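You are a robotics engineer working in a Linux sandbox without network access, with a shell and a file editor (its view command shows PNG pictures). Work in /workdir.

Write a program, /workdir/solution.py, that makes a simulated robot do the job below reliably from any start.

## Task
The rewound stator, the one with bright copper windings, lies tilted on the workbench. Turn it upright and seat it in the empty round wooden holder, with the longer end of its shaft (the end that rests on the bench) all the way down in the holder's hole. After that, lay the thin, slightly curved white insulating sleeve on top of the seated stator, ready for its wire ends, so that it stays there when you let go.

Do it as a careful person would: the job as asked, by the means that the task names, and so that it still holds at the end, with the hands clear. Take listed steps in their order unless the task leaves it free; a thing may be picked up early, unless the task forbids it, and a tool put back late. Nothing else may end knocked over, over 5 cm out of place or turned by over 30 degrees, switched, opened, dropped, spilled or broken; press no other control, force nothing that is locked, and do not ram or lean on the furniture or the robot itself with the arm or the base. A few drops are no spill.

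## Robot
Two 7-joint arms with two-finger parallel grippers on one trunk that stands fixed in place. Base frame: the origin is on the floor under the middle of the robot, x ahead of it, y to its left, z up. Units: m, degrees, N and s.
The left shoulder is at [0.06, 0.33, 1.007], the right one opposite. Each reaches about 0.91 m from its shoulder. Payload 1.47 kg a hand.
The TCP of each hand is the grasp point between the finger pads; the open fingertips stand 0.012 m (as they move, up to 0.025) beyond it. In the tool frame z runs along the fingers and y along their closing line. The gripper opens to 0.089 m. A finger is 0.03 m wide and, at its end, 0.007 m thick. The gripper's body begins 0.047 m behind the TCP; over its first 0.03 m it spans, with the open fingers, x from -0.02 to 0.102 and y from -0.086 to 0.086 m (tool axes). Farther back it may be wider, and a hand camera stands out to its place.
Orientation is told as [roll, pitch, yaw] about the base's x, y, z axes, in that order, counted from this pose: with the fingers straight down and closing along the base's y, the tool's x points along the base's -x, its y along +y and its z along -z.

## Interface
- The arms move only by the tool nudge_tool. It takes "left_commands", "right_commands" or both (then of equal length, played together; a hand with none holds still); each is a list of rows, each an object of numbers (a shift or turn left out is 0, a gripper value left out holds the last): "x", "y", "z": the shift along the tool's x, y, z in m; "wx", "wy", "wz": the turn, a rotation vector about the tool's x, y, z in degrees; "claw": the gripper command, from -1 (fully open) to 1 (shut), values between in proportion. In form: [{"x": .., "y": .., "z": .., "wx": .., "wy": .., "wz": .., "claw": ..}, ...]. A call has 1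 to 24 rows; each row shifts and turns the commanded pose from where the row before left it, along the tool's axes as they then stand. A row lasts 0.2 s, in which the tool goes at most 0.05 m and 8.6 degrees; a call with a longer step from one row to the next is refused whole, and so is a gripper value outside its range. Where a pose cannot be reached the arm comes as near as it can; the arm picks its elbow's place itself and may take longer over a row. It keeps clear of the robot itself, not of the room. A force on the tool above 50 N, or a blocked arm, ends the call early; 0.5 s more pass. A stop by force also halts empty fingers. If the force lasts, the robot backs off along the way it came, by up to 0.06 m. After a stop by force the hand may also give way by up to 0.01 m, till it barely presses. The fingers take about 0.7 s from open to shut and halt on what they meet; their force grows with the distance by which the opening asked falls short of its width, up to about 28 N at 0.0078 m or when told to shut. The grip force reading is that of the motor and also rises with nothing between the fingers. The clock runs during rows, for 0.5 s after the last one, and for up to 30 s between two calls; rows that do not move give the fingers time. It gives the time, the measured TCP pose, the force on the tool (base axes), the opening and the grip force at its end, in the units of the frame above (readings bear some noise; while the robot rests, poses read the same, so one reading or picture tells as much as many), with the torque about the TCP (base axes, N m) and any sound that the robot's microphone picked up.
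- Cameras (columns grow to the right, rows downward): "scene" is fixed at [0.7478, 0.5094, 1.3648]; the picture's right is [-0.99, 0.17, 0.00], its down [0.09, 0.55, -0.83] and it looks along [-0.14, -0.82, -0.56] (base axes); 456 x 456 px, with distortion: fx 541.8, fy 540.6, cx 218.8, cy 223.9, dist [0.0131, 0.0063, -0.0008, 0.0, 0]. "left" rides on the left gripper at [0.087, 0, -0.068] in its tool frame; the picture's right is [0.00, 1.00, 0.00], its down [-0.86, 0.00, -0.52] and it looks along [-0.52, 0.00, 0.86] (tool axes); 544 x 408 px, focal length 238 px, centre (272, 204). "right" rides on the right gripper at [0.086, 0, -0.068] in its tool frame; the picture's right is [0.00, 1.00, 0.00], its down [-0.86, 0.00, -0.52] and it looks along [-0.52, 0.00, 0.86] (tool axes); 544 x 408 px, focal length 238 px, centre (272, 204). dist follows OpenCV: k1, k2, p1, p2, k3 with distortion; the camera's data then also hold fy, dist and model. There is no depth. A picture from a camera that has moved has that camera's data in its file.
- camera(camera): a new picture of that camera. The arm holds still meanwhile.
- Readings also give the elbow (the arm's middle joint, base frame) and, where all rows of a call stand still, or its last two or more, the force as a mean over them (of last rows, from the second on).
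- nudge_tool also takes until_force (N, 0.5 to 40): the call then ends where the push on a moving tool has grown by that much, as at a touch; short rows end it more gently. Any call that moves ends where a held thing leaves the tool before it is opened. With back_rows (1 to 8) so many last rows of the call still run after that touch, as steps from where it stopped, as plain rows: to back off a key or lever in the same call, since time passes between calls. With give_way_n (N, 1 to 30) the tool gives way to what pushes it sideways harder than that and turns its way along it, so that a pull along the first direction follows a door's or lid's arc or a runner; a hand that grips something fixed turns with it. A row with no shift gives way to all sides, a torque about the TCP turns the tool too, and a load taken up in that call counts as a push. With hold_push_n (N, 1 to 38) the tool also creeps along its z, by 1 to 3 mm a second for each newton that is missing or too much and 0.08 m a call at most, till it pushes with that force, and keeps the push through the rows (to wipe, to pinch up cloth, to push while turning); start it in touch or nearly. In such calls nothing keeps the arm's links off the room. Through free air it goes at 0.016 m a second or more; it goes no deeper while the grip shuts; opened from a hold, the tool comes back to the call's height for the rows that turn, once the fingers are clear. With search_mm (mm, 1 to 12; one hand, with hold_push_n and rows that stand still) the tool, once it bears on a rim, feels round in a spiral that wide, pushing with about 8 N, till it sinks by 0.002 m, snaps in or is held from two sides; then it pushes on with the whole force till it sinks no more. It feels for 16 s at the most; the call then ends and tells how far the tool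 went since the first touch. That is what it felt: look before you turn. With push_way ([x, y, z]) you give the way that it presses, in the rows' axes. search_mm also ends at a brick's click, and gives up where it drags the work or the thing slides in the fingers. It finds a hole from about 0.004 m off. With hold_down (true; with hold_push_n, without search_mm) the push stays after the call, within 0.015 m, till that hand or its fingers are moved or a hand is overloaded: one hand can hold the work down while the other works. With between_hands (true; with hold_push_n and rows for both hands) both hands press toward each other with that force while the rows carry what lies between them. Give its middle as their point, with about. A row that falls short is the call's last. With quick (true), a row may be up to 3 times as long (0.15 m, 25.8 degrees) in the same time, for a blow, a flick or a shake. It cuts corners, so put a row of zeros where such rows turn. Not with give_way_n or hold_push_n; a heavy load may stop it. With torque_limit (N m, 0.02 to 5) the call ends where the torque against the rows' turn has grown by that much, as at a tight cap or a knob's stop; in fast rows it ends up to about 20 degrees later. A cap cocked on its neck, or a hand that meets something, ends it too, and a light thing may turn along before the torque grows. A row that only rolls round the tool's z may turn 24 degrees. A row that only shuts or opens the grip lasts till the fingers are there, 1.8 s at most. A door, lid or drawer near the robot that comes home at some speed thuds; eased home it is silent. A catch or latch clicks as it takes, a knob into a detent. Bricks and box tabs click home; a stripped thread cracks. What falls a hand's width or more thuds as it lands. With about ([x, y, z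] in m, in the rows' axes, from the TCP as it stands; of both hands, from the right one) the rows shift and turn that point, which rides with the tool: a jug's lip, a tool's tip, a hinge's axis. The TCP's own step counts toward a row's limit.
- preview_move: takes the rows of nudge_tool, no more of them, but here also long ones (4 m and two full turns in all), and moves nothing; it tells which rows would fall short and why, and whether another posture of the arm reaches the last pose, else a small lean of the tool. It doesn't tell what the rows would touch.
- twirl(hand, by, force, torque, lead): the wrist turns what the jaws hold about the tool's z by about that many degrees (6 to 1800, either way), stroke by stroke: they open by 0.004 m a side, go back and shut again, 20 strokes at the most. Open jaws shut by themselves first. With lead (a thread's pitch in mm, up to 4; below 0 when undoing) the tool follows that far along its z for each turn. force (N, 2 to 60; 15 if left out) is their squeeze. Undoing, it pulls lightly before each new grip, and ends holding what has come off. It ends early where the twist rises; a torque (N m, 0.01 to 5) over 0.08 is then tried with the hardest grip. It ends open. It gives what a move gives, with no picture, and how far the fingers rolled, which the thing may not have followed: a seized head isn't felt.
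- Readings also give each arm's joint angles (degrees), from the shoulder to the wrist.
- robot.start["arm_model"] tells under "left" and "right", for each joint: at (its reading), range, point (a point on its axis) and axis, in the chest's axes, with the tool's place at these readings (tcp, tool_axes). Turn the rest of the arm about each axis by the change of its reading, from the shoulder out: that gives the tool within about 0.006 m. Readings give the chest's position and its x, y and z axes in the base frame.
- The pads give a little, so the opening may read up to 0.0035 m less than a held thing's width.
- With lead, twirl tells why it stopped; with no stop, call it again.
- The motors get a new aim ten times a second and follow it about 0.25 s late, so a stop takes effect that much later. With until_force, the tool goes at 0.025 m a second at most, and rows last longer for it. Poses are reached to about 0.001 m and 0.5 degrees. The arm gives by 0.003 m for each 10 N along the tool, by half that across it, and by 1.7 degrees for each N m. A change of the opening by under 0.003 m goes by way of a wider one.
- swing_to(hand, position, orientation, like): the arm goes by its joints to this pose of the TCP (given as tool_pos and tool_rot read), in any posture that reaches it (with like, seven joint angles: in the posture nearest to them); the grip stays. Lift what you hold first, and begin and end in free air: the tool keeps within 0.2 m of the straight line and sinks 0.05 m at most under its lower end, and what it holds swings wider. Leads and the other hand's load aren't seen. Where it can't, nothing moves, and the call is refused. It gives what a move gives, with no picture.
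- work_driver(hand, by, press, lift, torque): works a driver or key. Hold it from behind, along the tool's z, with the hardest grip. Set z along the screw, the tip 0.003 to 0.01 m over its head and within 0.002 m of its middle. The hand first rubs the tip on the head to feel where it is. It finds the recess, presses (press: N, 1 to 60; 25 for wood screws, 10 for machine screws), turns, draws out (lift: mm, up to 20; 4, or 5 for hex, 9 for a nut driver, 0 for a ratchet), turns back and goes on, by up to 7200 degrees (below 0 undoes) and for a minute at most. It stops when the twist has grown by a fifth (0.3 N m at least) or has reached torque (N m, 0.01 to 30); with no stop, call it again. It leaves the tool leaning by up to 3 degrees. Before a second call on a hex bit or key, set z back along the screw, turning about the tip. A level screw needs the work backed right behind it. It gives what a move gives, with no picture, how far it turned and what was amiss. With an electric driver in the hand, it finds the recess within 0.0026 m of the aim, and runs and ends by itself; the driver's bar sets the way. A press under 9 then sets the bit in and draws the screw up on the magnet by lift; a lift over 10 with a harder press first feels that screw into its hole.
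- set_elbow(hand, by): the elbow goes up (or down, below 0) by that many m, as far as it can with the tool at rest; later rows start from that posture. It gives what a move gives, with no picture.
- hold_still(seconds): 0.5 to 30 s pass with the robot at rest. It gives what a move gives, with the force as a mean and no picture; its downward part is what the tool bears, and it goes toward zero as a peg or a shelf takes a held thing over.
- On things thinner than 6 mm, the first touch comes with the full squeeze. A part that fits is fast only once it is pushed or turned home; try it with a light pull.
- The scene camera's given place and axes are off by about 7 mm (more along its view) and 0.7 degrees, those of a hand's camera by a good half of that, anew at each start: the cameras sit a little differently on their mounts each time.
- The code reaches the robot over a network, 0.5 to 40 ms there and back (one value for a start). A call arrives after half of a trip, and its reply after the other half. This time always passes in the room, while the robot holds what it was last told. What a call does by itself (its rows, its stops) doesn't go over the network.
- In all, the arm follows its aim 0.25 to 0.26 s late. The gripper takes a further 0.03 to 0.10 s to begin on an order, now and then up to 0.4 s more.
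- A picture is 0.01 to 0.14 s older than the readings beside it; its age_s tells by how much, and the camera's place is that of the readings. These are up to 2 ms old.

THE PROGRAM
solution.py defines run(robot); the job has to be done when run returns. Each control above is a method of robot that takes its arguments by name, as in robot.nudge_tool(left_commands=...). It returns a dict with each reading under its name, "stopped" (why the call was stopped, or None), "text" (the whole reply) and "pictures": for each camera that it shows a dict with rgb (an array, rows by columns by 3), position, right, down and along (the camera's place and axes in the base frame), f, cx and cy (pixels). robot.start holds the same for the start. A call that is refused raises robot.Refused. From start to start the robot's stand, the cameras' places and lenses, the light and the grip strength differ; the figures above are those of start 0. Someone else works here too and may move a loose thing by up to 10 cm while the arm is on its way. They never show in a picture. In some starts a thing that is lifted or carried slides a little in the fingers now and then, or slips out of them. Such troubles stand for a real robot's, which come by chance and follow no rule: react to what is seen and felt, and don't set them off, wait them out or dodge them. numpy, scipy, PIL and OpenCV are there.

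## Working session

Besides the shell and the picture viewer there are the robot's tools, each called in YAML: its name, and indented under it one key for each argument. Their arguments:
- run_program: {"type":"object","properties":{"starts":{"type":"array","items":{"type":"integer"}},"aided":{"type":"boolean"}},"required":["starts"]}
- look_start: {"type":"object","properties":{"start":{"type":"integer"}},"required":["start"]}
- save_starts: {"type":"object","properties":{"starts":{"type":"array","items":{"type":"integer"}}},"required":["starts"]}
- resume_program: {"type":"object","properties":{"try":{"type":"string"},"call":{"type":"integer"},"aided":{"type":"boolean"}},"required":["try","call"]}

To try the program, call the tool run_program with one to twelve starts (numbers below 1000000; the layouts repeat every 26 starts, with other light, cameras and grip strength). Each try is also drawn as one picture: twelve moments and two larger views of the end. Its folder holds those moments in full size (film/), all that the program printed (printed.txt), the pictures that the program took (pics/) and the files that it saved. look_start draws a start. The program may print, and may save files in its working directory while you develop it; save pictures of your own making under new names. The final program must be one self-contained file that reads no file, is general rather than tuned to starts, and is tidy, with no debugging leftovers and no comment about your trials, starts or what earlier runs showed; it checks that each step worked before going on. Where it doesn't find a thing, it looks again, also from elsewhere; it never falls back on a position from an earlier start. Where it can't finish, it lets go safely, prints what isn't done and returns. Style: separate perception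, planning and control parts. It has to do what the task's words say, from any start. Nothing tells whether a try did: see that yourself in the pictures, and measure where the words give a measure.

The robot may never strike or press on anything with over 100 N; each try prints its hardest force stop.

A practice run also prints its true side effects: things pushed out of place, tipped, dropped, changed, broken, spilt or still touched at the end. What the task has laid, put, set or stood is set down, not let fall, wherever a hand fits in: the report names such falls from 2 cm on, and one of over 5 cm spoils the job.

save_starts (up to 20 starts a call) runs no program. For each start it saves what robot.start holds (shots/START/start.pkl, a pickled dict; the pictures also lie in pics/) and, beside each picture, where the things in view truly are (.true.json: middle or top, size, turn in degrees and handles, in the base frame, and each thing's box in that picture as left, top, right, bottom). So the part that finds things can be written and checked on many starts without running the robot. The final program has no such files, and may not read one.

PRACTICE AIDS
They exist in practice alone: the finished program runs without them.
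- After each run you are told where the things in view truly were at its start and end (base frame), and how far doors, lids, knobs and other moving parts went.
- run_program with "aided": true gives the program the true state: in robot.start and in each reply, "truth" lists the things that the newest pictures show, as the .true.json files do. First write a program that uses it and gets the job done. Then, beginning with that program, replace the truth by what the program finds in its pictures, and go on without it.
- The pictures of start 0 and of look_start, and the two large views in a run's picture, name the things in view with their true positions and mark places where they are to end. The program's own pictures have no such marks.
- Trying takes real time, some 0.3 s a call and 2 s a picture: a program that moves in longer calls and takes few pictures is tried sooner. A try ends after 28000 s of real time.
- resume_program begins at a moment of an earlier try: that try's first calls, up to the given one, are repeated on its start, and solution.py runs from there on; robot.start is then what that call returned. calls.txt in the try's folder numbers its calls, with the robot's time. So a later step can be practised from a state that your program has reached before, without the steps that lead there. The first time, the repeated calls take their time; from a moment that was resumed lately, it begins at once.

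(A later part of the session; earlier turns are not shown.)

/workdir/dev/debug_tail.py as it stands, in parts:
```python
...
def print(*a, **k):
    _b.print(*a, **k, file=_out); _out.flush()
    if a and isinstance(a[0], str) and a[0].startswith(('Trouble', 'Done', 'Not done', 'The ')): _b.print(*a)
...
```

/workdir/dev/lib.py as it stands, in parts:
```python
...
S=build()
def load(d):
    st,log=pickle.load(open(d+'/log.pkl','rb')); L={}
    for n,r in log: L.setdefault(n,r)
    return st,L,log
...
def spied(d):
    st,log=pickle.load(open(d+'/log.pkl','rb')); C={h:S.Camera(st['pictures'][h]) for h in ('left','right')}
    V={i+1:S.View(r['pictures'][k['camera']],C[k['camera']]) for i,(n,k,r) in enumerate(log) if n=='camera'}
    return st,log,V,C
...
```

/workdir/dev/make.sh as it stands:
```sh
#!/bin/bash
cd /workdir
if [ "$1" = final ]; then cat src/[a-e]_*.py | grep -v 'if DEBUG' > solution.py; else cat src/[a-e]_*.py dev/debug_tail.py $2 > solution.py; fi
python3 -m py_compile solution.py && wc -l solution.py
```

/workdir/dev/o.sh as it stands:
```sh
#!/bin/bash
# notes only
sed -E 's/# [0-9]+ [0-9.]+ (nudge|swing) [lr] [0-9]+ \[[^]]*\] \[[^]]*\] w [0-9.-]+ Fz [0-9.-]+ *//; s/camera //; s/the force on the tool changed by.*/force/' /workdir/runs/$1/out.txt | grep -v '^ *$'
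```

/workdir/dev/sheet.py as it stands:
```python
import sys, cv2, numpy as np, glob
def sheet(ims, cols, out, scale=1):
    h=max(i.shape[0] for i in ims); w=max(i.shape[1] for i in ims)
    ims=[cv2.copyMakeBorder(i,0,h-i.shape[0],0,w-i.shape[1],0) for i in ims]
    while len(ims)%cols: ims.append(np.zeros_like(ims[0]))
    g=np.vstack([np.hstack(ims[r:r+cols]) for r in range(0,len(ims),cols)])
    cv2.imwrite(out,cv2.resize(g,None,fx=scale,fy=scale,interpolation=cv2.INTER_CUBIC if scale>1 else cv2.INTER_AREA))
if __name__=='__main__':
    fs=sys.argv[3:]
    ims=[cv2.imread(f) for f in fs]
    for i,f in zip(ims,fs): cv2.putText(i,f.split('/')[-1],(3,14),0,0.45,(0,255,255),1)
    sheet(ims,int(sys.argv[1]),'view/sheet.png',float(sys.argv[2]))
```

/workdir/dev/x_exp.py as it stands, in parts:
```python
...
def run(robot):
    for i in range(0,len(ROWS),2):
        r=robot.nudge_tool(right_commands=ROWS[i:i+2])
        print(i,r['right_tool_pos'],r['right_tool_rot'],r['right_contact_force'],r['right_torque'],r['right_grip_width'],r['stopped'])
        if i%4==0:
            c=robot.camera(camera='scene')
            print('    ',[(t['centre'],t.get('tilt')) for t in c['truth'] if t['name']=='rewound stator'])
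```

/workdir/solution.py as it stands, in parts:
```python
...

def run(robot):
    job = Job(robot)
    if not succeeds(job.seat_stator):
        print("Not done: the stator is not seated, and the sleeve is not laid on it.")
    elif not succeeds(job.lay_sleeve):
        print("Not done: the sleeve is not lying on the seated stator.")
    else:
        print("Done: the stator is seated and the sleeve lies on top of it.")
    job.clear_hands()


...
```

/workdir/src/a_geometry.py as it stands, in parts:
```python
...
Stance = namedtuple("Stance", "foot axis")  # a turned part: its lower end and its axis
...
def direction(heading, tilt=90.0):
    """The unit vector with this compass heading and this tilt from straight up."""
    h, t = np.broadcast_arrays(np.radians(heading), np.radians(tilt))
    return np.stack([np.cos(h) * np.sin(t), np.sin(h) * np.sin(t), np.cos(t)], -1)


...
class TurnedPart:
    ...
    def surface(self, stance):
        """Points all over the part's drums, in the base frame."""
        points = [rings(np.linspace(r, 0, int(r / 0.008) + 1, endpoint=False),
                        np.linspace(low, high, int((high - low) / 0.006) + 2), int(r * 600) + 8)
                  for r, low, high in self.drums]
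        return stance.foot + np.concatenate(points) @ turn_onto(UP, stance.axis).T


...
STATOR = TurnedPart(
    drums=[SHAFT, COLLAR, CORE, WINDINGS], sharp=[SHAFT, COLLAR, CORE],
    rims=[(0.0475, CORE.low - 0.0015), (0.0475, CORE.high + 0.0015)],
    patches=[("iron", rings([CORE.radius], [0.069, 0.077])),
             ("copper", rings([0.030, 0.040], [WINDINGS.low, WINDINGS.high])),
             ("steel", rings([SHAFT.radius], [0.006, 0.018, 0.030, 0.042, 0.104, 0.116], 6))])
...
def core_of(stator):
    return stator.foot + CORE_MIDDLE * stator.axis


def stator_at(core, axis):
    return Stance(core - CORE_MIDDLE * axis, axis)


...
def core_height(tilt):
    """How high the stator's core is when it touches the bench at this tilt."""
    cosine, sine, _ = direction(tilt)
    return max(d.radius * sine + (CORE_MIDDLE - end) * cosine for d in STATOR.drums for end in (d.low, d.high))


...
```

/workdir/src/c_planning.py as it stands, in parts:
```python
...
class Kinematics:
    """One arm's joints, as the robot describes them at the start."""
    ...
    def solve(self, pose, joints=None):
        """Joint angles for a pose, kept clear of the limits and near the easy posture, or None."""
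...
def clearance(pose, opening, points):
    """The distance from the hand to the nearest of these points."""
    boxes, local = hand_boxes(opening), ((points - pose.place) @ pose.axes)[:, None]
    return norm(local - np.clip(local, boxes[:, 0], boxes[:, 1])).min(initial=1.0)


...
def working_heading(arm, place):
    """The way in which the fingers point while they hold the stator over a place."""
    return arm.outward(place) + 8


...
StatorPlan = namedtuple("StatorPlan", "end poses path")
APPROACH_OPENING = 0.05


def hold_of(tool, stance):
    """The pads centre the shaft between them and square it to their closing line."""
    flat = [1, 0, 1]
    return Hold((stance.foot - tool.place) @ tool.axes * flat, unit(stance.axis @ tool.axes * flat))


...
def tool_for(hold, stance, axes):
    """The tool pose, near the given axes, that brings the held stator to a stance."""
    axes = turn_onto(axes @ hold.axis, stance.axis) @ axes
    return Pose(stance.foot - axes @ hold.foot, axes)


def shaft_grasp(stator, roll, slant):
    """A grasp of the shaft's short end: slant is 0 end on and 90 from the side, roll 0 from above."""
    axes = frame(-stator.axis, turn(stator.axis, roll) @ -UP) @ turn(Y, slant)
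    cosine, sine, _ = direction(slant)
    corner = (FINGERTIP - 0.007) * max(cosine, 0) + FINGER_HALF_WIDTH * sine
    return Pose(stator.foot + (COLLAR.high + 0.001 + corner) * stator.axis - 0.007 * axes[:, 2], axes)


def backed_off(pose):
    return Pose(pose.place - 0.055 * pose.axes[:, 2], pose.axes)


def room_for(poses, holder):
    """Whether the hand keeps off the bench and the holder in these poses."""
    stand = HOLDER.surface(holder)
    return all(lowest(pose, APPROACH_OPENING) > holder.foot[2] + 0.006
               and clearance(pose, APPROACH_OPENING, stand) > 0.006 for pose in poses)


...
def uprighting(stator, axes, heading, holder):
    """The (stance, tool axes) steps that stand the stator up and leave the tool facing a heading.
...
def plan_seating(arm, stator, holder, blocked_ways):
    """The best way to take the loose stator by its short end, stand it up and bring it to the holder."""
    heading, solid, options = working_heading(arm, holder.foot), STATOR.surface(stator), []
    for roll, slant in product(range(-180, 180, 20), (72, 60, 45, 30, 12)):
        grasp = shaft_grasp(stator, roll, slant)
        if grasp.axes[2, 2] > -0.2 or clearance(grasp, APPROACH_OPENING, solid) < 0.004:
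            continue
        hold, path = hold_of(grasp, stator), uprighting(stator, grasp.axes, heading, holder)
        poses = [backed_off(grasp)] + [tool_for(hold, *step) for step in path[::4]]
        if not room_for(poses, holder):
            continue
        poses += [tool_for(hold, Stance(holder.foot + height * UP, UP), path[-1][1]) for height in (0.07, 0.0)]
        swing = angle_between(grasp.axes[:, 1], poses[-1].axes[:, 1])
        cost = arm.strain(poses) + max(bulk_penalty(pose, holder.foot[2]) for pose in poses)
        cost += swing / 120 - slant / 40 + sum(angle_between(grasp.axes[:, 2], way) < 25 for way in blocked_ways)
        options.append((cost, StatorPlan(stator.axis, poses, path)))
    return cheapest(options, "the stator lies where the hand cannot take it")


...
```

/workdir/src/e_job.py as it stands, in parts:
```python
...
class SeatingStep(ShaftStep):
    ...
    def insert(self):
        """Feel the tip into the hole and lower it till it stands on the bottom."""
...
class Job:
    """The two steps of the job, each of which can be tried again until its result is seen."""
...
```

```bash
cd /workdir; dev/o.sh 031_start1; echo ------; dev/o.sh 031_start0; echo -----; dev/o.sh 031_start4; ls runs | tail -12
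```

```text
# 5 left 
# 8 left 
# 13 right 
# 16 right 
# 19 right fits [(0, 36), (0, 39), (56, 65), (90, 42), (137, 50), (29, 36), (58, 60), (63, 52)] way [(56, 80), (125, 64)] 
# 22 right 
# 26 right 
# 30 right fits [(0, 39), (0, 38), (56, 67), (90, 46), (137, 45), (32, 37), (56, 62), (57, 63)] way [(56, 82), (122, 66)] stator [768.0, -233.4, 800.1] 8.3774 55.9 TRUE [0.768, -0.234, 0.799] yaw 98.0 tilt 56 err [-0.   0.6  1.1]
holder 0.74 holderfit 0.7 
# 34 right 
# 38 right holder 0.8 holderfit 0.72 holder [773.9, -110.0, 760.6] level 0.7616
# 44 left holderfit 0.69 offset [-0.6, -1.5, 0.0]
# 47 right still 0.72 1.5 
DROP at row -3 tip [3.4, -122.2, 10.6]
Trouble: dropped on purpose.
# 65 right 
# 68 right seated 0.31 0.29 stands None
# 71 right 
# 75 right 
# 79 right fits [(0, 36), (0, 37), (56, 65), (90, 42), (137, 49), (25, 33), (57, 61), (57, 61)] way [(56, 79), (124, 66)] 
# 83 right 
# 87 right 
# 91 right fits [(0, 36), (0, 35), (56, 66), (90, 44), (137, 48), (24, 34), (57, 62), (63, 54)] way [(56, 83), (123, 66)] stator [809.7, -219.9, 800.5] 23.2061 55.9 TRUE [0.81, -0.22, 0.799] yaw 111.0 tilt 56 err [-0.3  0.1  1.5]
# 95 right 
# 99 right holder 0.79 holderfit 0.71 holder [774.2, -110.1, 760.7] level 0.7606
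Trouble: the stator lies where the hand cannot take it.
# 103 right 
# 106 right seated 0.32 0.29 stands None
# 109 right 
# 113 right 
# 117 right fits [(0, 36), (0, 33), (56, 66), (90, 44), (137, 47), (7, 35), (57, 62), (71, 41)] way [(56, 81), (127, 66)] stator [809.8, -220.0, 800.1] 22.996 55.9 TRUE [0.81, -0.22, 0.799] yaw 111.0 tilt 56 err [-0.2 -0.   1.1]
# 121 right 
# 125 right holder 0.78 holderfit 0.71 holder [774.1, -110.1, 760.2] level 0.7607
Trouble: the stator lies where the hand cannot take it.
# 129 right 
# 132 right seated 0.32 0.3 stands None
# 135 right 
# 139 right 
# 143 right fits [(0, 36), (0, 33), (56, 66), (90, 45), (137, 49), (22, 36), (57, 62), (59, 61)] way [(56, 81), (122, 67)] stator [809.9, -219.8, 800.4] 23.2344 55.9 TRUE [0.81, -0.22, 0.799] yaw 111.0 tilt 56 err [-0.1  0.2  1.4]
# 147 right 
# 151 right holder 0.79 holderfit 0.72 holder [774.2, -110.1, 759.1] level 0.7602
Trouble: the stator lies where the hand cannot take it.
# 155 right 
# 158 right seated 0.32 0.3 stands None
# 161 right 
# 165 right 
# 169 right fits [(0, 40), (0, 34), (56, 67), (90, 43), (137, 46), (15, 35), (53, 63), (63, 54)] way [(56, 82), (128, 66)] stator [810.1, -219.8, 800.0] 23.1874 55.9 TRUE [0.81, -0.22, 0.799] yaw 111.0 tilt 56 err [0.1 0.2 1. ]
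# 173 right 
# 177 right holder 0.8 holderfit 0.71 holder [774.3, -110.2, 760.2] level 0.7591
Trouble: the stator lies where the hand cannot take it.
# 181 right 
# 184 right seated 0.32 0.29 stands None
# 187 right 
# 191 right 
# 195 right fits [(0, 37), (0, 36), (56, 67), (90, 42), (137, 49), (17, 33), (57, 63), (63, 55)] way [(56, 83), (123, 67)] stator [809.8, -220.1, 800.2] 23.169 55.9 TRUE [0.81, -0.22, 0.799] yaw 111.0 tilt 56 err [-0.2 -0.1  1.2]
# 199 right 
# 203 right holder 0.8 holderfit 0.72 holder [774.2, -110.3, 760.4] level 0.7602
Trouble: the stator lies where the hand cannot take it.
# 207 right 
# 210 right seated 0.31 0.29 stands None
# 213 right 
# 217 right 
# 221 right fits [(0, 35), (0, 35), (56, 66), (90, 44), (137, 47), (15, 36), (54, 63), (63, 56)] way [(56, 81), (127, 66)] stator [809.7, -220.2, 799.9] 22.884 55.9 TRUE [0.81, -0.22, 0.799] yaw 111.0 tilt 56 err [-0.3 -0.2  0.9]
# 225 right 
# 229 right holder 0.8 holderfit 0.71 holder [774.1, -110.1, 760.4] level 0.7604
Trouble: the stator lies where the hand cannot take it.
# 233 right 
# 236 right seated 0.33 0.29 stands None
# 239 right 
# 243 right 
# 247 right fits [(0, 37), (0, 34), (56, 68), (90, 44), (137, 47), (13, 37), (54, 64), (63, 55)] way [(56, 83), (126, 67)] stator [810.0, -219.9, 800.1] 23.0814 55.9 TRUE [0.81, -0.22, 0.799] yaw 111.0 tilt 56 err [-0.   0.1  1.1]
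# 251 right 
# 255 right holder 0.79 holderfit 0.71 holder [774.1, -110.2, 760.5] level 0.7604
Trouble: the stator lies where the hand cannot take it.
# 259 right 
# 262 right seated 0.32 0.29 stands None
# 265 right 
# 269 right 
# 273 right fits [(0, 41), (0, 36), (56, 68), (90, 44), (137, 48), (26, 33), (53, 65), (59, 61)] way [(56, 84), (123, 67)] stator [809.8, -219.9, 800.3] 23.3647 55.9 TRUE [0.81, -0.22, 0.799] yaw 111.0 tilt 56 err [-0.2  0.1  1.3]
# 277 right 
# 281 right holder 0.79 holderfit 0.7 holder [774.1, -110.1, 760.7] level 0.7605
Trouble: the stator lies where the hand cannot take it.
Not done: the stator is not seated, and the sleeve is not laid on it.
------
# 5 left 
# 8 left 
# 13 right 
# 16 right 
# 19 right fits [(0, 38), (0, 41), (56, 64), (90, 44), (137, 48), (37, 37), (56, 59), (56, 58)] way [(56, 79), (124, 61)] 
# 22 right 
# 26 right 
# 30 right fits [(0, 37), (0, 38), (56, 70), (90, 41), (137, 47), (22, 36), (56, 66), (62, 59)] way [(56, 86), (124, 69)] stator [768.6, -282.9, 800.0] 7.949 55.9 TRUE [0.768, -0.284, 0.799] yaw 98.0 tilt 56 err [0.6 1.1 1. ]
holder 0.66 holderfit 0.72 
# 34 right 
# 38 right holder 0.8 holderfit 0.71 holder [775.0, -159.4, 760.1] level 0.7613
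# 44 left holderfit 0.69 offset [-0.1, 0.6, 0.0]
# 47 right still 0.68 1.0 
DROP at row -2 tip [3.1, -121.2, 21.3]
Trouble: dropped on purpose.
# 63 right 
# 66 right seated 0.43 0.47 stands [-1.7, -122.4, 0.0]
# 71 left under 0.27 8.9 
# 77 right 
# 81 right 
# 85 right fits [(0, 68), (0, 57), (56, 51), (90, 46), (137, 54), (1, 64), (31, 52), (72, 42)] way [(0, 77), (135, 58)] stator [777.2, -284.7, 820.3] 0.9857 0.1 TRUE [0.776, -0.285, 0.821] yaw 109.0 tilt 0 err [ 1.2  0.3 -0.7]
# 89 right 
# 93 right holder 0.8 holderfit 0.73 holder [774.8, -159.2, 760.2] level 0.7601
# 99 left 
# 102 right still 0.71 1.4 
DROP at row 14 tip [-0.4, -0.6, 68.8]
Trouble: dropped on purpose.
# 119 right 
# 122 right seated 0.27 0.42 stands None
# 125 right 
# 129 right 
# 132 right fits [(0, 51), (0, 40), (56, 58), (90, 48), (137, 77), (31, 46), (43, 66), (60, 51)] way [(137, 97), (46, 71)] 
# 135 right 
# 139 right 
# 143 right fits [(0, 40), (0, 33), (56, 57), (90, 43), (137, 78), (20, 42), (44, 63), (66, 46)] way [(137, 100), (43, 74)] stator [722.1, -329.5, 810.2] -78.9768 137.0 TRUE [0.722, -0.331, 0.809] yaw -149.0 tilt 137 err [0.1 1.5 1.2]
# 147 right 
# 151 right holder 0.8 holderfit 0.73 holder [774.8, -159.4, 759.9] level 0.7602
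Trouble: the stator has rolled over where the hand cannot tip it back.
# 155 right 
# 158 right seated 0.26 0.41 stands None
# 161 right 
# 165 right 
# 169 right fits [(0, 41), (0, 35), (56, 57), (90, 45), (137, 77), (24, 41), (44, 62), (70, 46)] way [(137, 100), (43, 75)] stator [722.0, -329.4, 810.5] -79.0923 137.0 TRUE [0.722, -0.331, 0.809] yaw -149.0 tilt 137 err [0.  1.6 1.5]
# 173 right 
# 177 right holder 0.8 holderfit 0.72 holder [775.0, -159.4, 759.9] level 0.7599
Trouble: the stator has rolled over where the hand cannot tip it back.
# 181 right 
# 184 right seated 0.27 0.42 stands None
# 187 right 
# 191 right 
# 195 right fits [(0, 38), (0, 37), (56, 57), (90, 46), (137, 77), (30, 42), (44, 62), (62, 47)] way [(137, 100), (43, 76)] stator [721.8, -329.6, 810.6] -79.0572 137.0 TRUE [0.722, -0.331, 0.809] yaw -149.0 tilt 137 err [-0.2  1.4  1.6]
# 199 right 
# 203 right holder 0.79 holderfit 0.72 holder [775.4, -159.6, 760.2] level 0.7599
Trouble: the stator has rolled over where the hand cannot tip it back.
# 207 right 
# 210 right seated 0.26 0.42 stands None
# 213 right 
# 217 right 
# 221 right fits [(0, 41), (0, 34), (56, 57), (90, 44), (137, 77), (31, 41), (43, 65), (60, 47)] way [(137, 100), (43, 77)] stator [722.3, -329.5, 810.3] -78.9572 137.0 TRUE [0.722, -0.331, 0.809] yaw -149.0 tilt 137 err [0.3 1.5 1.3]
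# 225 right 
# 229 right holder 0.8 holderfit 0.72 holder [774.9, -159.5, 759.9] level 0.7602
Trouble: the stator has rolled over where the hand cannot tip it back.
# 233 right 
# 236 right seated 0.27 0.41 stands None
# 239 right 
# 243 right 
# 247 right fits [(0, 39), (0, 36), (56, 57), (90, 45), (137, 77), (33, 43), (44, 63), (63, 48)] way [(137, 100), (44, 76)] stator [722.1, -329.4, 810.2] -78.9879 137.0 TRUE [0.722, -0.331, 0.809] yaw -149.0 tilt 137 err [0.1 1.6 1.2]
# 251 right 
# 255 right holder 0.8 holderfit 0.73 holder [774.9, -159.8, 760.2] level 0.7599
Trouble: the stator has rolled over where the hand cannot tip it back.
# 259 right 
# 262 right seated 0.27 0.42 stands None
# 265 right 
# 269 right 
# 273 right fits [(0, 41), (0, 38), (56, 57), (90, 39), (137, 78), (26, 41), (50, 57), (62, 46)] way [(137, 100), (43, 78)] stator [721.9, -329.4, 810.4] -79.121 137.0 TRUE [0.722, -0.331, 0.809] yaw -149.0 tilt 137 err [-0.1  1.6  1.4]
# 277 right 
# 281 right holder 0.8 holderfit 0.73 holder [774.9, -159.3, 760.3] level 0.7602
Trouble: the stator has rolled over where the hand cannot tip it back.
# 285 right 
# 288 right seated 0.26 0.43 stands None
# 291 right 
# 293 swing_to REFUSED it found no way there; nothing moved
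# 296 right 
# 300 right fits [(0, 42), (0, 35), (56, 56), (90, 45), (137, 77), (20, 43), (43, 64), (63, 48)] way [(137, 99), (43, 74)] stator [721.8, -329.3, 810.6] -78.9971 137.0 TRUE [0.722, -0.331, 0.809] yaw -149.0 tilt 137 err [-0.2  1.7  1.6]
# 304 right 
# 308 right holder 0.79 holderfit 0.72 holder [774.8, -159.4, 759.6] level 0.7603
# 312 right still 0.77 0.5 
heard: thud
# 325 right 
# 329 right 
# 333 right fits [(0, 38), (0, 36), (56, 36), (90, 40), (137, 40), (22, 40), (38, 36), (78, 33)] fits [(0, 37), (0, 37), (56, 64), (90, 39), (137, 48), (25, 33), (56, 60), (67, 45)] way [(56, 80), (124, 61)] 
# 337 right 
# 341 right 
# 345 right fits [(0, 36), (0, 33), (56, 38), (90, 37), (137, 37), (25, 35), (50, 34), (57, 31)] 
# 351 left 
# 354 left 
# 359 right 
# 362 right 
# 365 right fits [(0, 40), (0, 36), (56, 44), (90, 47), (137, 41), (27, 37), (39, 42), (78, 42)] 
# 370 left 
# 375 right 
# 378 right 
# 381 right fits [(0, 40), (0, 43), (56, 45), (90, 46), (137, 45), (26, 39), (29, 42), (68, 44)] Trouble: the stator is nowhere to be seen.
Not done: the stator is not seated, and the sleeve is not laid on it.
-----
# 5 left 
# 8 left 
# 13 right 
# 16 right 
# 19 right fits [(0, 41), (0, 38), (56, 66), (90, 41), (137, 49), (32, 34), (56, 61), (62, 50)] way [(56, 83), (124, 65)] 
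# 22 right 
# 26 right 
# 30 right fits [(0, 40), (0, 35), (56, 71), (90, 47), (137, 48), (33, 37), (56, 66), (65, 50)] way [(56, 87), (124, 69)] stator [767.9, -233.2, 800.4] 7.8585 55.9 TRUE [0.768, -0.234, 0.799] yaw 98.0 tilt 56 err [-0.1  0.8  1.4]
holder 0.68 holderfit 0.71 
# 34 right 
# 38 right holder 0.64 holderfit 0.71 holder [774.8, -109.3, 760.1] level 0.7611
# 44 left holderfit 0.7 offset [0.1, -0.5, 0.0]
# 47 right still 0.7 0.7 
DROP at row 14 tip [0.6, -0.8, 68.0]
Trouble: dropped on purpose.
# 65 right 
# 68 right seated 0.3 0.33 stands None
# 71 right 
# 75 right 
# 79 right fits [(0, 39), (0, 42), (56, 54), (90, 49), (137, 63), (13, 35), (59, 51), (68, 50)] way [(137, 80), (48, 61)] 
# 83 right 
# 87 right 
# 91 right fits [(0, 39), (0, 40), (56, 52), (90, 49), (137, 73), (31, 43), (48, 55), (81, 40)] way [(137, 91), (43, 75)] stator [828.2, -33.4, 810.1] 70.1677 137.0 TRUE [0.828, -0.033, 0.809] yaw 180.0 tilt 137 err [ 0.2 -0.4  1.1]
Trouble: the stator has rolled over where the hand cannot tip it back.
# 95 right 
# 98 right seated 0.3 0.34 stands None
# 101 right 
# 105 right 
# 109 right fits [(0, 38), (0, 39), (56, 52), (90, 47), (137, 73), (22, 40), (43, 65), (88, 37)] way [(137, 90), (43, 75)] stator [828.2, -33.4, 810.1] 70.3584 137.0 TRUE [0.828, -0.033, 0.809] yaw 180.0 tilt 137 err [ 0.2 -0.4  1.1]
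Trouble: the stator has rolled over where the hand cannot tip it back.
# 113 right 
# 116 right seated 0.3 0.34 stands None
# 119 right 
# 123 right 
# 127 right fits [(0, 39), (0, 40), (56, 57), (90, 41), (137, 74), (21, 36), (57, 47), (89, 37)] way [(137, 91), (43, 76)] stator [827.7, -33.7, 810.8] 70.3701 137.0 TRUE [0.828, -0.033, 0.809] yaw 180.0 tilt 137 err [-0.3 -0.7  1.8]
Trouble: the stator has rolled over where the hand cannot tip it back.
# 131 right 
# 134 right seated 0.3 0.34 stands None
# 137 right 
# 141 right 
# 145 right fits [(0, 40), (0, 39), (56, 57), (90, 44), (137, 74), (30, 42), (43, 67), (87, 38)] way [(137, 92), (43, 76)] stator [827.9, -33.6, 810.5] 70.3054 137.0 TRUE [0.828, -0.033, 0.809] yaw 180.0 tilt 137 err [-0.1 -0.6  1.5]
Trouble: the stator has rolled over where the hand cannot tip it back.
# 149 right 
# 152 right seated 0.31 0.35 stands None
# 155 right 
# 159 right 
# 163 right fits [(0, 40), (0, 40), (56, 56), (90, 46), (137, 74), (30, 44), (43, 66), (90, 36)] way [(137, 92), (43, 76)] stator [828.0, -33.5, 810.4] 70.4257 137.0 TRUE [0.828, -0.033, 0.809] yaw 180.0 tilt 137 err [-0.  -0.5  1.4]
Trouble: the stator has rolled over where the hand cannot tip it back.
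# 167 right 
# 170 right seated 0.31 0.36 stands [41.8, 56.4, 0.0]
# 175 left under 0.33 2.1 
# 181 right 
# 185 right 
# 189 right fits [(0, 42), (0, 38), (56, 51), (90, 45), (137, 74), (24, 41), (58, 54), (91, 39)] way [(137, 92), (43, 75)] stator [827.8, -33.7, 810.5] 70.3948 137.0 TRUE [0.828, -0.033, 0.809] yaw 180.0 tilt 137 err [-0.2 -0.7  1.5]
Trouble: the stator has rolled over where the hand cannot tip it back.
# 193 right 
# 196 right seated 0.31 0.34 stands None
# 199 right 
# 203 right 
# 207 right fits [(0, 35), (0, 40), (56, 53), (90, 48), (137, 73), (26, 42), (43, 64), (82, 39)] way [(137, 91), (42, 74)] stator [828.0, -33.6, 810.0] 70.2448 137.0 TRUE [0.828, -0.033, 0.809] yaw 180.0 tilt 137 err [ 0.  -0.6  1. ]
Trouble: the stator has rolled over where the hand cannot tip it back.
# 211 right 
# 214 right seated 0.3 0.34 stands None
# 217 right 
# 221 right 
# 225 right fits [(0, 41), (0, 41), (56, 52), (90, 45), (137, 73), (30, 43), (43, 66), (89, 38)] way [(137, 92), (43, 75)] stator [828.1, -33.6, 810.0] 70.5441 137.0 TRUE [0.828, -0.033, 0.809] yaw 180.0 tilt 137 err [ 0.1 -0.6  1. ]
Trouble: the stator has rolled over where the hand cannot tip it back.
Not done: the stator is not seated, and the sleeve is not laid on it.
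025_start2
026_start2
027_start2
028_start2
029_start2
030_start2
031_start0
031_start1
031_start2
031_start3
031_start4
031_start5
```

```bash
cd /workdir; cat > dev/t23.py <<'EOF'
from lib import *
S.DEBUG=False
st,log,V,C=spied('runs/031_start1')
K=S.Kinematics(st,'right')
print(K.limits, K.shoulder)
H=S.Stance(np.array([.774,-.11,.76]),S.UP)
for mid,hd in (((.81,-.22),23),((.768,-.234),8),((.82,-.234),8),((.85,-.234),8)):
    ax=S.direction(hd,55.9); T=S.Stance(np.array([*mid,0])-.061*ax*[1,1,0],ax); T=S.stator_at(np.r_[S.core_of(T)[:2],.76+S.core_height(55.9)],ax)
    solid=S.STATOR.surface(T); print(mid,hd)
    print('      ',''.join('%4d'%r for r in range(-180,180,20)))
    for slant in (120,110,100,90,84,72,60,45,30,12):
        row=''
        for roll in range(-180,180,20):
            g=S.shaft_grasp(T,roll,slant)
            if g.axes[2,2]>-.2: row+='   .'; continue
            if S.clearance(g,.05,solid)<.004: row+='   c'; continue
            path=S.uprighting(T,g.axes,S.working_heading(K,H.foot),H)
            hold=S.hold_of(g,T); poses=[S.backed_off(g)]+[S.tool_for(hold,*s) for s in path[::4]]
            if not S.room_for(poses,H): row+='   l'; continue
            poses += [S.tool_for(hold, S.Stance(H.foot + height * S.UP, S.UP), path[-1][1]) for height in (0.07, 0.0)]
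            r=[K.solve(p) is None for p in poses]
            row+='%4d'%r.index(True) if any(r) else '   +'
        print('  %4d'%slant,row)
EOF
OMP_NUM_THREADS=1 python3 dev/t23.py; grep -n "^# 3[0-2][0-9]" runs/031_start0/out.txt | cut -c1-220 | sed -n 10,30p
```

```text
[[-175.  175.]
 [-116.  118.]
 [-175.  175.]
 [  -3.  181.]
 [-175.  175.]
 [ -95.  178.]
 [-175.  175.]] [ 0.06 -0.33  1.01]
(0.81, -0.22) 23
       -180-160-140-120-100 -80 -60 -40 -20   0  20  40  60  80 100 120 140 160
   120    .   .   .   .   .   .   .   c   c   c   c   c   .   .   .   .   .   .
   110    .   .   .   .   .   .   .   c   c   c   c   c   .   .   .   .   .   .
   100    .   .   .   .   .   .   c   c   c   c   c   c   c   .   .   .   .   .
    90    .   .   .   .   .   .   l   l   +   +   +   0   0   .   .   .   .   .
    84    .   .   .   .   .   l   l   +   +   +   1   0   0   l   .   .   .   .
    72    .   .   .   .   .   0   0   0   1   0   0   0   0   0   .   .   .   .
    60    .   .   .   .   .   0   0   0   0   0   0   0   0   0   .   .   .   .
    45    .   .   .   .   0   0   0   0   0   0   0   0   0   0   0   .   .   .
    30    .   .   .   0   0   0   0   0   0   0   0   0   0   0   0   0   .   .
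    12    0   0   0   0   0   0   0   0   0   0   0   0   0   0   0   0   0   0
(0.768, -0.234) 8
       -180-160-140-120-100 -80 -60 -40 -20   0  20  40  60  80 100 120 140 160
   120    .   .   .   .   .   .   .   c   c   c   c   c   .   .   .   .   .   .
   110    .   .   .   .   .   .   .   c   c   c   c   c   .   .   .   .   .   .
   100    .   .   .   .   .   .   c   c   c   c   c   c   c   .   .   .   .   .
    90    .   .   .   .   .   .   l   l   +   +   +   +   0   .   .   .   .   .
    84    .   .   .   .   .   l   l   l   +   +   +   +   0   l   .   .   .   .
    72    .   .   .   .   .   l   0   0   +   +   +   0   0   0   .   .   .   .
    60    .   .   .   .   .   0   0   0   0   0   0   0   0   0   .   .   .   .
    45    .   .   .   .   0   0   0   0   0   0   0   0   0   0   0   .   .   .
    30    .   .   .   0   0   0   0   0   0   0   0   0   0   0   0   0   .   .
    12    0   0   0   0   0   0   0   0   0   0   0   0   0   0   0   0   0   0
(0.82, -0.234) 8
       -180-160-140-120-100 -80 -60 -40 -20   0  20  40  60  80 100 120 140 160
   120    .   .   .   .   .   .   .   c   c   c   c   c   .   .   .   .   .   .
   110    .   .   .   .   .   .   .   c   c   c   c   c   .   .   .   .   .   .
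   100    .   .   .   .   .   .   c   c   c   c   c   c   c   .   .   .   .   .
    90    .   .   .   .   .   .   0   +   +   +   +   1   0   .   .   .   .   .
    84    .   .   .   .   .   l   0   0   +   +   +   0   0   l   .   .   .   .
    72    .   .   .   .   .   0   0   0   0   0   0   0   0   0   .   .   .   .
    60    .   .   .   .   .   0   0   0   0   0   0   0   0   0   .   .   .   .
    45    .   .   .   .   0   0   0   0   0   0   0   0   0   0   0   .   .   .
    30    .   .   .   0   0   0   0   0   0   0   0   0   0   0   0   0   .   .
    12    0   0   0   0   0   0   0   0   0   0   0   0   0   0   0   0   0   0
(0.85, -0.234) 8
       -180-160-140-120-100 -80 -60 -40 -20   0  20  40  60  80 100 120 140 160
   120    .   .   .   .   .   .   .   c   c   c   c   c   .   .   .   .   .   .
   110    .   .   .   .   .   .   .   c   c   c   c   c   .   .   .   .   .   .
   100    .   .   .   .   .   .   c   c   c   c   c   c   c   .   .   .   .   .
    90    .   .   .   .   .   .   0   0   +   +   +   0   0   .   .   .   .   .
    84    .   .   .   .   .   l   0   0   1   1   1   0   0   l   .   .   .   .
    72    .   .   .   .   .   0   0   0   0   0   0   0   0   0   .   .   .   .
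    60    .   .   .   .   .   0   0   0   0   0   0   0   0   0   .   .   .   .
    45    .   .   .   .   0   0   0   0   0   0   0   0   0   0   0   .   .   .
    30    .   .   .   0   0   0   0   0   0   0   0   0   0   0   0   0   .   .
    12    0   0   0   0   0   0   0   0   0   0   0   0   0   0   0   0   0   0
273:# 310 579.0 swing r 0 [687, -352, 950] [-64, 78, 88, 80, -28, 71, -106] w 0.0883 Fz 0.5 
274:# 311 582.9 nudge r 4 [709, -356, 874] [-59, 84, 83, 73, -29, 69, -111] w 0.0883 Fz 0.6 
275:# 312 camera right still 0.77 0.5 # 313 584.4 nudge r 1 [710, -356, 874] [-59, 84, 83, 73, -29, 70, -111] w 0.0498 Fz -0.2 
276:# 314 587.6 nudge r 13 [716, -309, 841] [-56, 86, 80, 76, -31, 63, -110] w 0.0498 Fz 0.0 
277:# 315 588.5 nudge r 2 [716, -310, 842] [-56, 86, 80, 77, -31, 62, -110] w 0.0498 Fz -0.1 
278:# 316 589.6 nudge r 1 [716, -310, 842] [-56, 86, 80, 77, -31, 62, -110] w 0.0117 Fz 0.1 
279:# 317 595.4 nudge r 24 [716, -212, 802] [-23, 55, 52, 89, -73, 57, -68] w 0.0117 Fz 1.9 
280:# 318 596.4 nudge r 2 [720, -212, 802] [-23, 55, 52, 87, -73, 58, -68] w 0.0117 Fz 2.2 
281:# 319 597.5 nudge r 1 [721, -213, 800] [-23, 55, 52, 87, -73, 58, -68] w 0.0496 Fz -2.5 
282:# 320 599.0 nudge r 5 [704, -201, 853] [-25, 50, 57, 90, -69, 62, -68] w 0.0502 Fz -0.2 
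283:# 321 600.6 nudge r 5 [677, -206, 948] [-33, 39, 65, 94, -60, 67, -73] w 0.0501 Fz -0.8  heard: thud
284:# 322 607.1 swing r 0 [530, -335, 950] [66, 63, -74, 161, -2, -87, 60] w 0.0501 Fz 0.6 
285:# 323 610.1 nudge r 3 [546, -337, 895] [60, 71, -62, 154, 8, -89, 60] w 0.0501 Fz -0.7 
286:# 324 611.2 nudge r 1 [546, -337, 895] [60, 71, -62, 154, 8, -89, 60] w 0.0887 Fz 0.0 
287:# 325 camera right # 326 612.4 nudge r 3 [530, -336, 949] [66, 63, -74, 161, -2, -87, 60] w 0.0887 Fz 0.4 
288:# 327 614.5 swing r 0 [602, -337, 950] [10, 7, -11, 150, -2, -37, 2] w 0.0887 Fz -0.3 
289:# 328 616.1 nudge r 2 [609, -335, 929] [9, 12, -11, 149, -4, -40, 4] w 0.0887 Fz 0.9 
290:# 329 camera right # 330 617.1 nudge r 2 [602, -335, 949] [10, 7, -11, 151, -3, -37, 3] w 0.0887 Fz -0.2 
```

```bash
cd /workdir; python3 - <<'EOF'
import sys; sys.path.insert(0,'dev'); from ed import *
sub(C,"product(range(-180, 180, 20), (72, 60, 45, 30, 12)):","product(range(-180, 180, 20), SLANTS):")
sub(C,"APPROACH_OPENING = 0.05\n","APPROACH_OPENING = 0.05\nSLANTS = (72, 60, 84, 45, 30, 12)  # of the fingers to the shaft; the first is the best\n")
sub(C,"cost += swing / 120 - slant / 40 + sum(","cost += swing / 120 + abs(slant - SLANTS[0]) / 40 + sum(")
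EOF
cat > dev/x_84.py <<'EOF'

SLANTS = (84,)
Job.lay_sleeve = lambda self: None
EOF
dev/make.sh x dev/x_84.py
```

```text
1629 solution.py
```

run_program:
  starts: [0,1]
  aided: true

```text
start 0: the program ran to its end; ended at 431 s after 244 calls; force stops 0; side effects: none; picture: runs/032_start0/film.png
truly, at the start (base frame, m): rewound stator middle [0.768, -0.284, 0.799], turned 98.0 degrees; right stator holder hole top [0.775, -0.16, 0.766], turned -90.0 degrees; curved glass sleeve middle [0.739, -0.051, 0.762]; slot paper middle [0.762, 0.101, 0.76], turned -2.0 degrees; paper press lever middle [0.806, 0.1, 0.813], turned to -0.0 degrees (shut 0.0, open 31.0); slot paper middle [0.791, 0.008, 0.76], turned -122.0 degrees; taped mixer shell middle [0.78, 0.251, 0.805], turned -90.0 degrees; slot paper middle [0.822, 0.044, 0.76], turned -102.0 degrees; slot paper press middle [0.841, 0.107, 0.793], turned -90.0 degrees; slot paper middle [0.826, 0.039, 0.761], turned -102.0 degrees; red wire stripper middle [0.809, 0.17, 0.765], turned -142.0 degrees; wooden stator holder middle [0.775, -0.16, 0.785], turned -90.0 degrees; red wire stripper handle middle [0.83, 0.159, 0.764], turned to 0.0 degrees (shut 10.0, open -14.0)
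truly, at the end (base frame, m): rewound stator middle [0.777, -0.149, 0.827], turned -134.0 degrees; right stator holder hole top [0.777, -0.15, 0.766], turned -91.0 degrees; curved glass sleeve middle [0.739, -0.051, 0.762]; green screwdriver middle [0.789, -0.428, 0.768], turned 43.0 degrees; combination pliers middle [0.788, -0.475, 0.768], turned -98.0 degrees; left stator wire end middle [0.806, -0.114, 0.855]
truly, parts that move: paper press lever turns from 0 (shut) to 31 (open) degrees: -0 at the start, -0 to -0 on the way, -0 at the end; red wire stripper handle turns from 10 (shut) to -14 (open) degrees: 0 at the start, 0 to 0 on the way, 0 at the end; cream motor shaft turns from 0 (shut) to 360 (open) degrees: -0 at the start, -0 to -0 on the way, -0 at the end; grey motor shaft turns from 0 (shut) to 360 (open) degrees: 0.1 at the start, 0.1 to 0.1 on the way, 0.1 at the end; fan stand spindle turns from 0 (shut) to 360 (open) degrees: -0 at the start, -0 to -0 on the way, -0 at the end; combination pliers handle turns from -1 (shut) to 28 (open) degrees: -0 at the start, -0 to -0 on the way, -0 at the end; speed switch stem turns from 0 (shut) to 135 (open) degrees: 0 at the start, 0 to 0 on the way, 0 at the end
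Trouble: the stator slipped out of the fingers.
Trouble: the stator slipped out of the fingers.
Trouble: the stator slipped out of the fingers.
Done: the stator is seated and the sleeve lies on top of it.

start 1: the program ran to its end; ended at 163 s after 85 calls; force stops 0; side effects: none; picture: runs/032_start1/film.png
truly, at the start (base frame, m): rewound stator middle [0.768, -0.234, 0.799], turned 98.0 degrees; right stator holder hole top [0.775, -0.11, 0.766], turned -90.0 degrees; curved glass sleeve middle [0.739, -0.001, 0.762]; slot paper middle [0.762, 0.151, 0.76], turned -2.0 degrees; paper press lever middle [0.806, 0.15, 0.813], turned to -0.0 degrees (shut 0.0, open 31.0); slot paper middle [0.791, 0.058, 0.76], turned -122.0 degrees
truly, at the end (base frame, m): rewound stator middle [0.775, -0.11, 0.827], turned 114.0 degrees; right stator holder hole top [0.775, -0.11, 0.766], turned -90.0 degrees; curved glass sleeve middle [0.739, -0.001, 0.762]; taped mixer shell middle [0.78, 0.301, 0.805], turned -90.0 degrees; green screwdriver middle [0.789, -0.378, 0.768], turned 43.0 degrees; combination pliers middle [0.788, -0.425, 0.768], turned -98.0 degrees; combination pliers handle middle [0.801, -0.451, 0.768], turned to -0.0 degrees (shut -1.0, open 28.0)
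truly, parts that move: paper press lever turns from 0 (shut) to 31 (open) degrees: -0 at the start, -0 to -0 on the way, -0 at the end; combination pliers handle turns from -1 (shut) to 28 (open) degrees: -0 at the start, -0 to -0 on the way, -0 at the end; red wire stripper handle turns from 10 (shut) to -14 (open) degrees: 0 at the start, 0 to 0 on the way, 0 at the end; grey motor shaft turns from 0 (shut) to 360 (open) degrees: 0.1 at the start, 0.1 to 0.1 on the way, 0.1 at the end; fan stand spindle turns from 0 (shut) to 360 (open) degrees: -0 at the start, -0 to -0 on the way, -0 at the end; speed switch stem turns from 0 (shut) to 135 (open) degrees: 0 at the start, 0 to 0 on the way, 0 at the end
Done: the stator is seated and the sleeve lies on top of it.
```

```bash
cd /workdir; cut -c1-200 runs/032_start0/out.txt | grep -v "camera right $" | grep -B7 -A1 -E "Trouble" | cut -c1-170; dev/o.sh 032_start0 | grep -E "stator \[|hold |peck|bottom" | sed -E 's/fits.*way/way/' | cut -c1-220; dev/o.sh 032_start1 | grep -E "hold |peck|bottom|under"
```

```text
# 53 112.8 nudge r 21 [772, -284, 888] [-35, 64, 38, 104, -36, -49, -17] w 0.0115 Fz -7.6 
# 54 113.5 nudge r 1 [772, -284, 888] [-35, 64, 38, 104, -36, -49, -17] w 0.0115 Fz -8.4 
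# 55 camera left holderfit 0.69 watch [774.5, -158.9, 760.1] [-0.0, -0.1, 0.0]
held 0.56 0.47 hold [-114.9, -0.0, 15.7] [997.4, -0.0, -72.3] tip [-0.5, -123.2, 12.0] axis [42.1, 9.7, 999.1]
# 56 117.9 nudge r 17 [768, -218, 945] [-28, 57, 39, 108, -24, -53, -20] w 0.0 Fz 0.3 stopped in row 13 (right hand): the held thing left the tool; the comm
# 57 119.8 nudge r 1 [768, -221, 944] [-28, 57, 39, 108, -24, -53, -20] w 0.0499 Fz -0.9 
# 58 121.4 nudge r 5 [767, -221, 989] [-30, 50, 41, 110, -22, -50, -18] w 0.0499 Fz 0.7 
Trouble: the stator slipped out of the fingers.
# 59 122.3 nudge l 2 [672, -33, 951] [17, 28, 19, 103, 50, 2, 42] w 0.0889 Fz -1.5 
--
# 95 184.8 nudge r 4 [714, -258, 872] [62, 85, -86, 74, 40, 69, 120] w 0.089 Fz -1.0 
# 96 camera right still 0.66 1.3 # 97 186.3 nudge r 1 [714, -258, 872] [62, 85, -86, 74, 40, 69, 120] w 0.0499 Fz -0.6 
# 98 189.3 nudge r 12 [723, -296, 835] [60, 88, -84, 76, 43, 64, 119] w 0.0499 Fz 0.3 
# 99 190.4 nudge r 1 [723, -296, 835] [60, 88, -84, 76, 43, 64, 119] w 0.0116 Fz 0.7 
# 100 194.2 nudge r 24 [747, -287, 878] [72, 89, -78, 102, 37, 18, 73] w 0.0001 Fz 1.7 stopped in row 17 (right hand): the held thing left the tool; the comm
# 101 195.3 nudge r 1 [747, -286, 878] [72, 89, -78, 102, 37, 18, 73] w 0.0503 Fz 0.5 
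# 102 196.9 nudge r 5 [747, -287, 922] [73, 85, -81, 102, 35, 19, 69] w 0.0503 Fz -0.5 
Trouble: the stator slipped out of the fingers.
# 103 199.5 swing l 0 [520, 360, 1100] [6, -29, -9, 136, -4, 37, -2] w 0.0889 Fz 0.3 
--
# 140 camera right still 0.75 0.9 # 141 267.1 nudge r 1 [740, -276, 882] [53, 54, -57, 87, 17, 43, 88] w 0.0504 Fz -1.2 
# 142 270.0 nudge r 12 [757, -298, 836] [47, 59, -53, 84, 19, 39, 88] w 0.0504 Fz 0.5 
# 143 271.2 nudge r 2 [758, -301, 836] [47, 59, -53, 84, 19, 38, 87] w 0.0504 Fz 0.2 
# 144 272.3 nudge r 1 [758, -301, 836] [47, 59, -53, 84, 19, 38, 87] w 0.0116 Fz 0.4 
# 145 275.3 nudge r 24 [762, -281, 873] [64, 67, -66, 101, 3, 12, 83] w 0.0 Fz -0.5 stopped in row 13 (right hand): the held thing left the tool; the comm
# 146 276.5 nudge r 1 [763, -280, 873] [63, 67, -66, 101, 3, 12, 83] w 0.0504 Fz 0.0 
# 147 278.0 nudge r 5 [763, -280, 917] [65, 62, -69, 101, 2, 14, 80] w 0.0504 Fz -0.2 
Trouble: the stator slipped out of the fingers.
# 148 278.9 nudge l 2 [671, -28, 950] [15, 28, 21, 104, 50, 2, 42] w 0.0889 Fz -1.0 
# 30 right way [(56, 84), (127, 67)] stator [767.8, -282.6, 800.4] 8.0469 55.9 TRUE [0.768, -0.284, 0.799] yaw 98.0 tilt 56 err [-0.2  1.4  1.4]
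held 0.56 0.47 hold [-114.9, -0.0, 15.7] [997.4, -0.0, -72.3] tip [-0.5, -123.2, 12.0] axis [42.1, 9.7, 999.1]
# 79 right way [(56, 97), (139, 65)] stator [757.9, -270.2, 799.2] -137.0153 55.9 TRUE [0.758, -0.272, 0.799] yaw 115.0 tilt 56 err [-0.1  1.8  0.2]
# 123 right way [(56, 86), (124, 72)] stator [760.6, -258.0, 799.6] -90.8495 55.9 TRUE [0.761, -0.26, 0.799] yaw 148.0 tilt 56 err [-0.4  2.   0.6]
# 169 right way [(56, 87), (127, 64)] stator [757.7, -252.9, 799.9] -77.8239 55.9 TRUE [0.758, -0.254, 0.799] yaw 161.0 tilt 56 err [-0.3  1.1  0.9]
held 0.58 0.41 hold [-114.3, -0.0, 17.5] [996.4, 0.0, -84.5] tip [-19.4, -113.9, 12.0] axis [23.9, 12.9, 999.6]
held 0.51 0.41 hold [-114.6, 0.0, 18.2] [995.6, 0.0, -94.2] tip [1.7, -1.6, 67.8] axis [-13.7, -3.7, 999.9]
held 0.53 0.43 hold [-114.8, -0.0, 18.8] [995.8, 0.0, -91.0] tip [1.1, 1.8, 55.4] axis [-1.0, -3.4, 1000.0]
held 0.54 0.43 hold [-117.2, -0.0, 18.5] [996.3, -0.0, -85.8] tip [-0.9, -1.5, 53.9] axis [7.6, 7.9, 999.9]
held 0.55 0.43 hold [-114.4, 0.0, 18.5] [996.1, 0.0, -88.8] tip [0.4, 0.5, 58.2] axis [-2.1, 0.8, 1000.0]
peck failed [0.0, 0.0] 0.0006
held 0.54 0.42 hold [-114.9, -0.0, 18.5] [996.0, -0.0, -89.6] tip [-0.7, 1.3, 55.6] axis [-2.0, -6.8, 1000.0]
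peck failed [0.0, 1.2] 0.0002
held 0.53 0.42 hold [-114.2, 0.0, 18.6] [995.7, -0.0, -92.9] tip [-0.5, 1.9, 56.5] axis [-5.0, -8.0, 1000.0]
held 0.52 0.43 hold [-117.2, -0.0, 18.4] [996.2, 0.0, -87.0] tip [0.5, -2.0, 53.3] axis [5.9, 4.5, 1000.0]
held 0.54 0.44 hold [-114.7, 0.0, 18.6] [995.5, 0.0, -95.2] tip [1.1, -0.8, 58.0] axis [-8.7, -4.7, 1000.0]
bottom True 0.0004
held 0.53 0.44 hold [-118.8, 0.0, 15.7] [998.3, -0.0, -58.9] tip [-0.2, -125.5, 6.7] axis [43.4, 23.6, 998.8]
held 0.56 0.4 hold [-116.0, -0.0, 16.1] [997.4, 0.0, -71.4] tip [-1.1, 0.4, 73.3] axis [-12.8, -5.3, 999.9]
held 0.52 0.41 hold [-115.5, 0.0, 16.1] [997.6, -0.0, -69.0] tip [0.3, -0.5, 55.1] axis [7.4, -2.0, 1000.0]
bottom True 0.0013
# 80 left under 0.61 3.2 gap -2.0 [0.52, 0.52, 0.38, 0.38, 0.34] Done: the stator is seated and the sleeve lies on top of it.
```

```bash
cd /workdir; python3 - <<'EOF'
import pickle
st,log=pickle.load(open('runs/032_start0/log.pkl','rb'))
for i in (56,100,145):
    print(i, log[i-1][2]['text'][:520].replace('\n',' | ')); print()
rows=log[144][1]['right_commands']
open('solution.py','w').write('''ROWS=%r
def run(robot):
    for i in range(0,len(ROWS),2):
        r=robot.nudge_tool(right_commands=ROWS[i:i+2])
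        print(i,r['time_s'],r['right_tool_pos'],r['right_contact_force'],r['right_torque'],r['right_grip_width'],r['right_grip_force'],(r['stopped'] or '')[:60])
'''%rows)
EOF
sed -n 143,146p runs/032_start0/calls.txt | cut -c1-150; grep -c "left the tool" runs/*/out.txt | grep -v ":0"
```

```text
56 time_s: 117.9 | left_tool_pos: [0.6752, -0.0352, 0.9377] | left_tool_rot: [48.6, -11.7, -124.1] | left_contact_force: [0.7, 0.1, -0.7] | left_torque: [-0.06, 0.03, -0.02] | left_grip_width: 0.0889 | left_grip_force: 0.2 | left_joint angles: [15.8, 30.3, 21.1, 102.1, 50.4, 1.0, 40.6] | left_elbow: [0.2389, 0.258, 1.2354] | right_tool_pos: [0.7677, -0.2183, 0.9451] | right_tool_rot: [-2.2, 86.4, -160.5] | right_contact_force: [-0.5, 2.0, 0.3] | right_torque: [-0.04, 0.03, -0.09] | right_grip_width: 0.0 | right_grip_force: 21.5 | right_joint angle

100 time_s: 194.2 | left_tool_pos: [0.6607, -0.0051, 0.9591] | left_tool_rot: [48.5, -11.7, -124.2] | left_contact_force: [-0.2, -0.1, 1.0] | left_torque: [0.01, 0.03, 0.0] | left_grip_width: 0.0889 | left_grip_force: 0.0 | left_joint angles: [12.5, 23.5, 21.8, 107.6, 56.2, 3.9, 35.3] | left_elbow: [0.2159, 0.2753, 1.2537] | right_tool_pos: [0.7473, -0.2871, 0.8778] | right_tool_rot: [-30.9, 65.0, 101.9] | right_contact_force: [-0.3, 0.0, 1.7] | right_torque: [-0.01, 0.01, 0.01] | right_grip_width: 0.0001 | right_grip_force: 21.0 | right_joint angl

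145 time_s: 275.3 | left_tool_pos: [0.6741, -0.0305, 0.9376] | left_tool_rot: [48.7, -12.0, -123.7] | left_contact_force: [0.6, -0.4, -0.4] | left_torque: [0.06, 0.01, 0.0] | left_grip_width: 0.0889 | left_grip_force: 0.0 | left_joint angles: [13.8, 30.1, 23.1, 103.1, 50.5, 0.1, 40.2] | left_elbow: [0.238, 0.2649, 1.2352] | right_tool_pos: [0.7622, -0.2808, 0.8727] | right_tool_rot: [-17.1, 58.5, 119.6] | right_contact_force: [-0.1, -0.2, -0.5] | right_torque: [0.0, -0.03, 0.02] | right_grip_width: 0.0 | right_grip_force: 20.9 | right_joint angles:

143 271.2 s nudge_tool
144 272.3 s nudge_tool
145 275.3 s nudge_tool
146 276.5 s nudge_tool
runs/010_start5/out.txt:1
runs/013_start13/out.txt:1
runs/016_start13/out.txt:2
runs/018_start101/out.txt:1
runs/019_start1/out.txt:1
runs/019_start3/out.txt:2
runs/022_start2/out.txt:2
runs/025_start2/out.txt:2
runs/027_start2/out.txt:3
runs/029_start2/out.txt:2
runs/032_start0/out.txt:3
```

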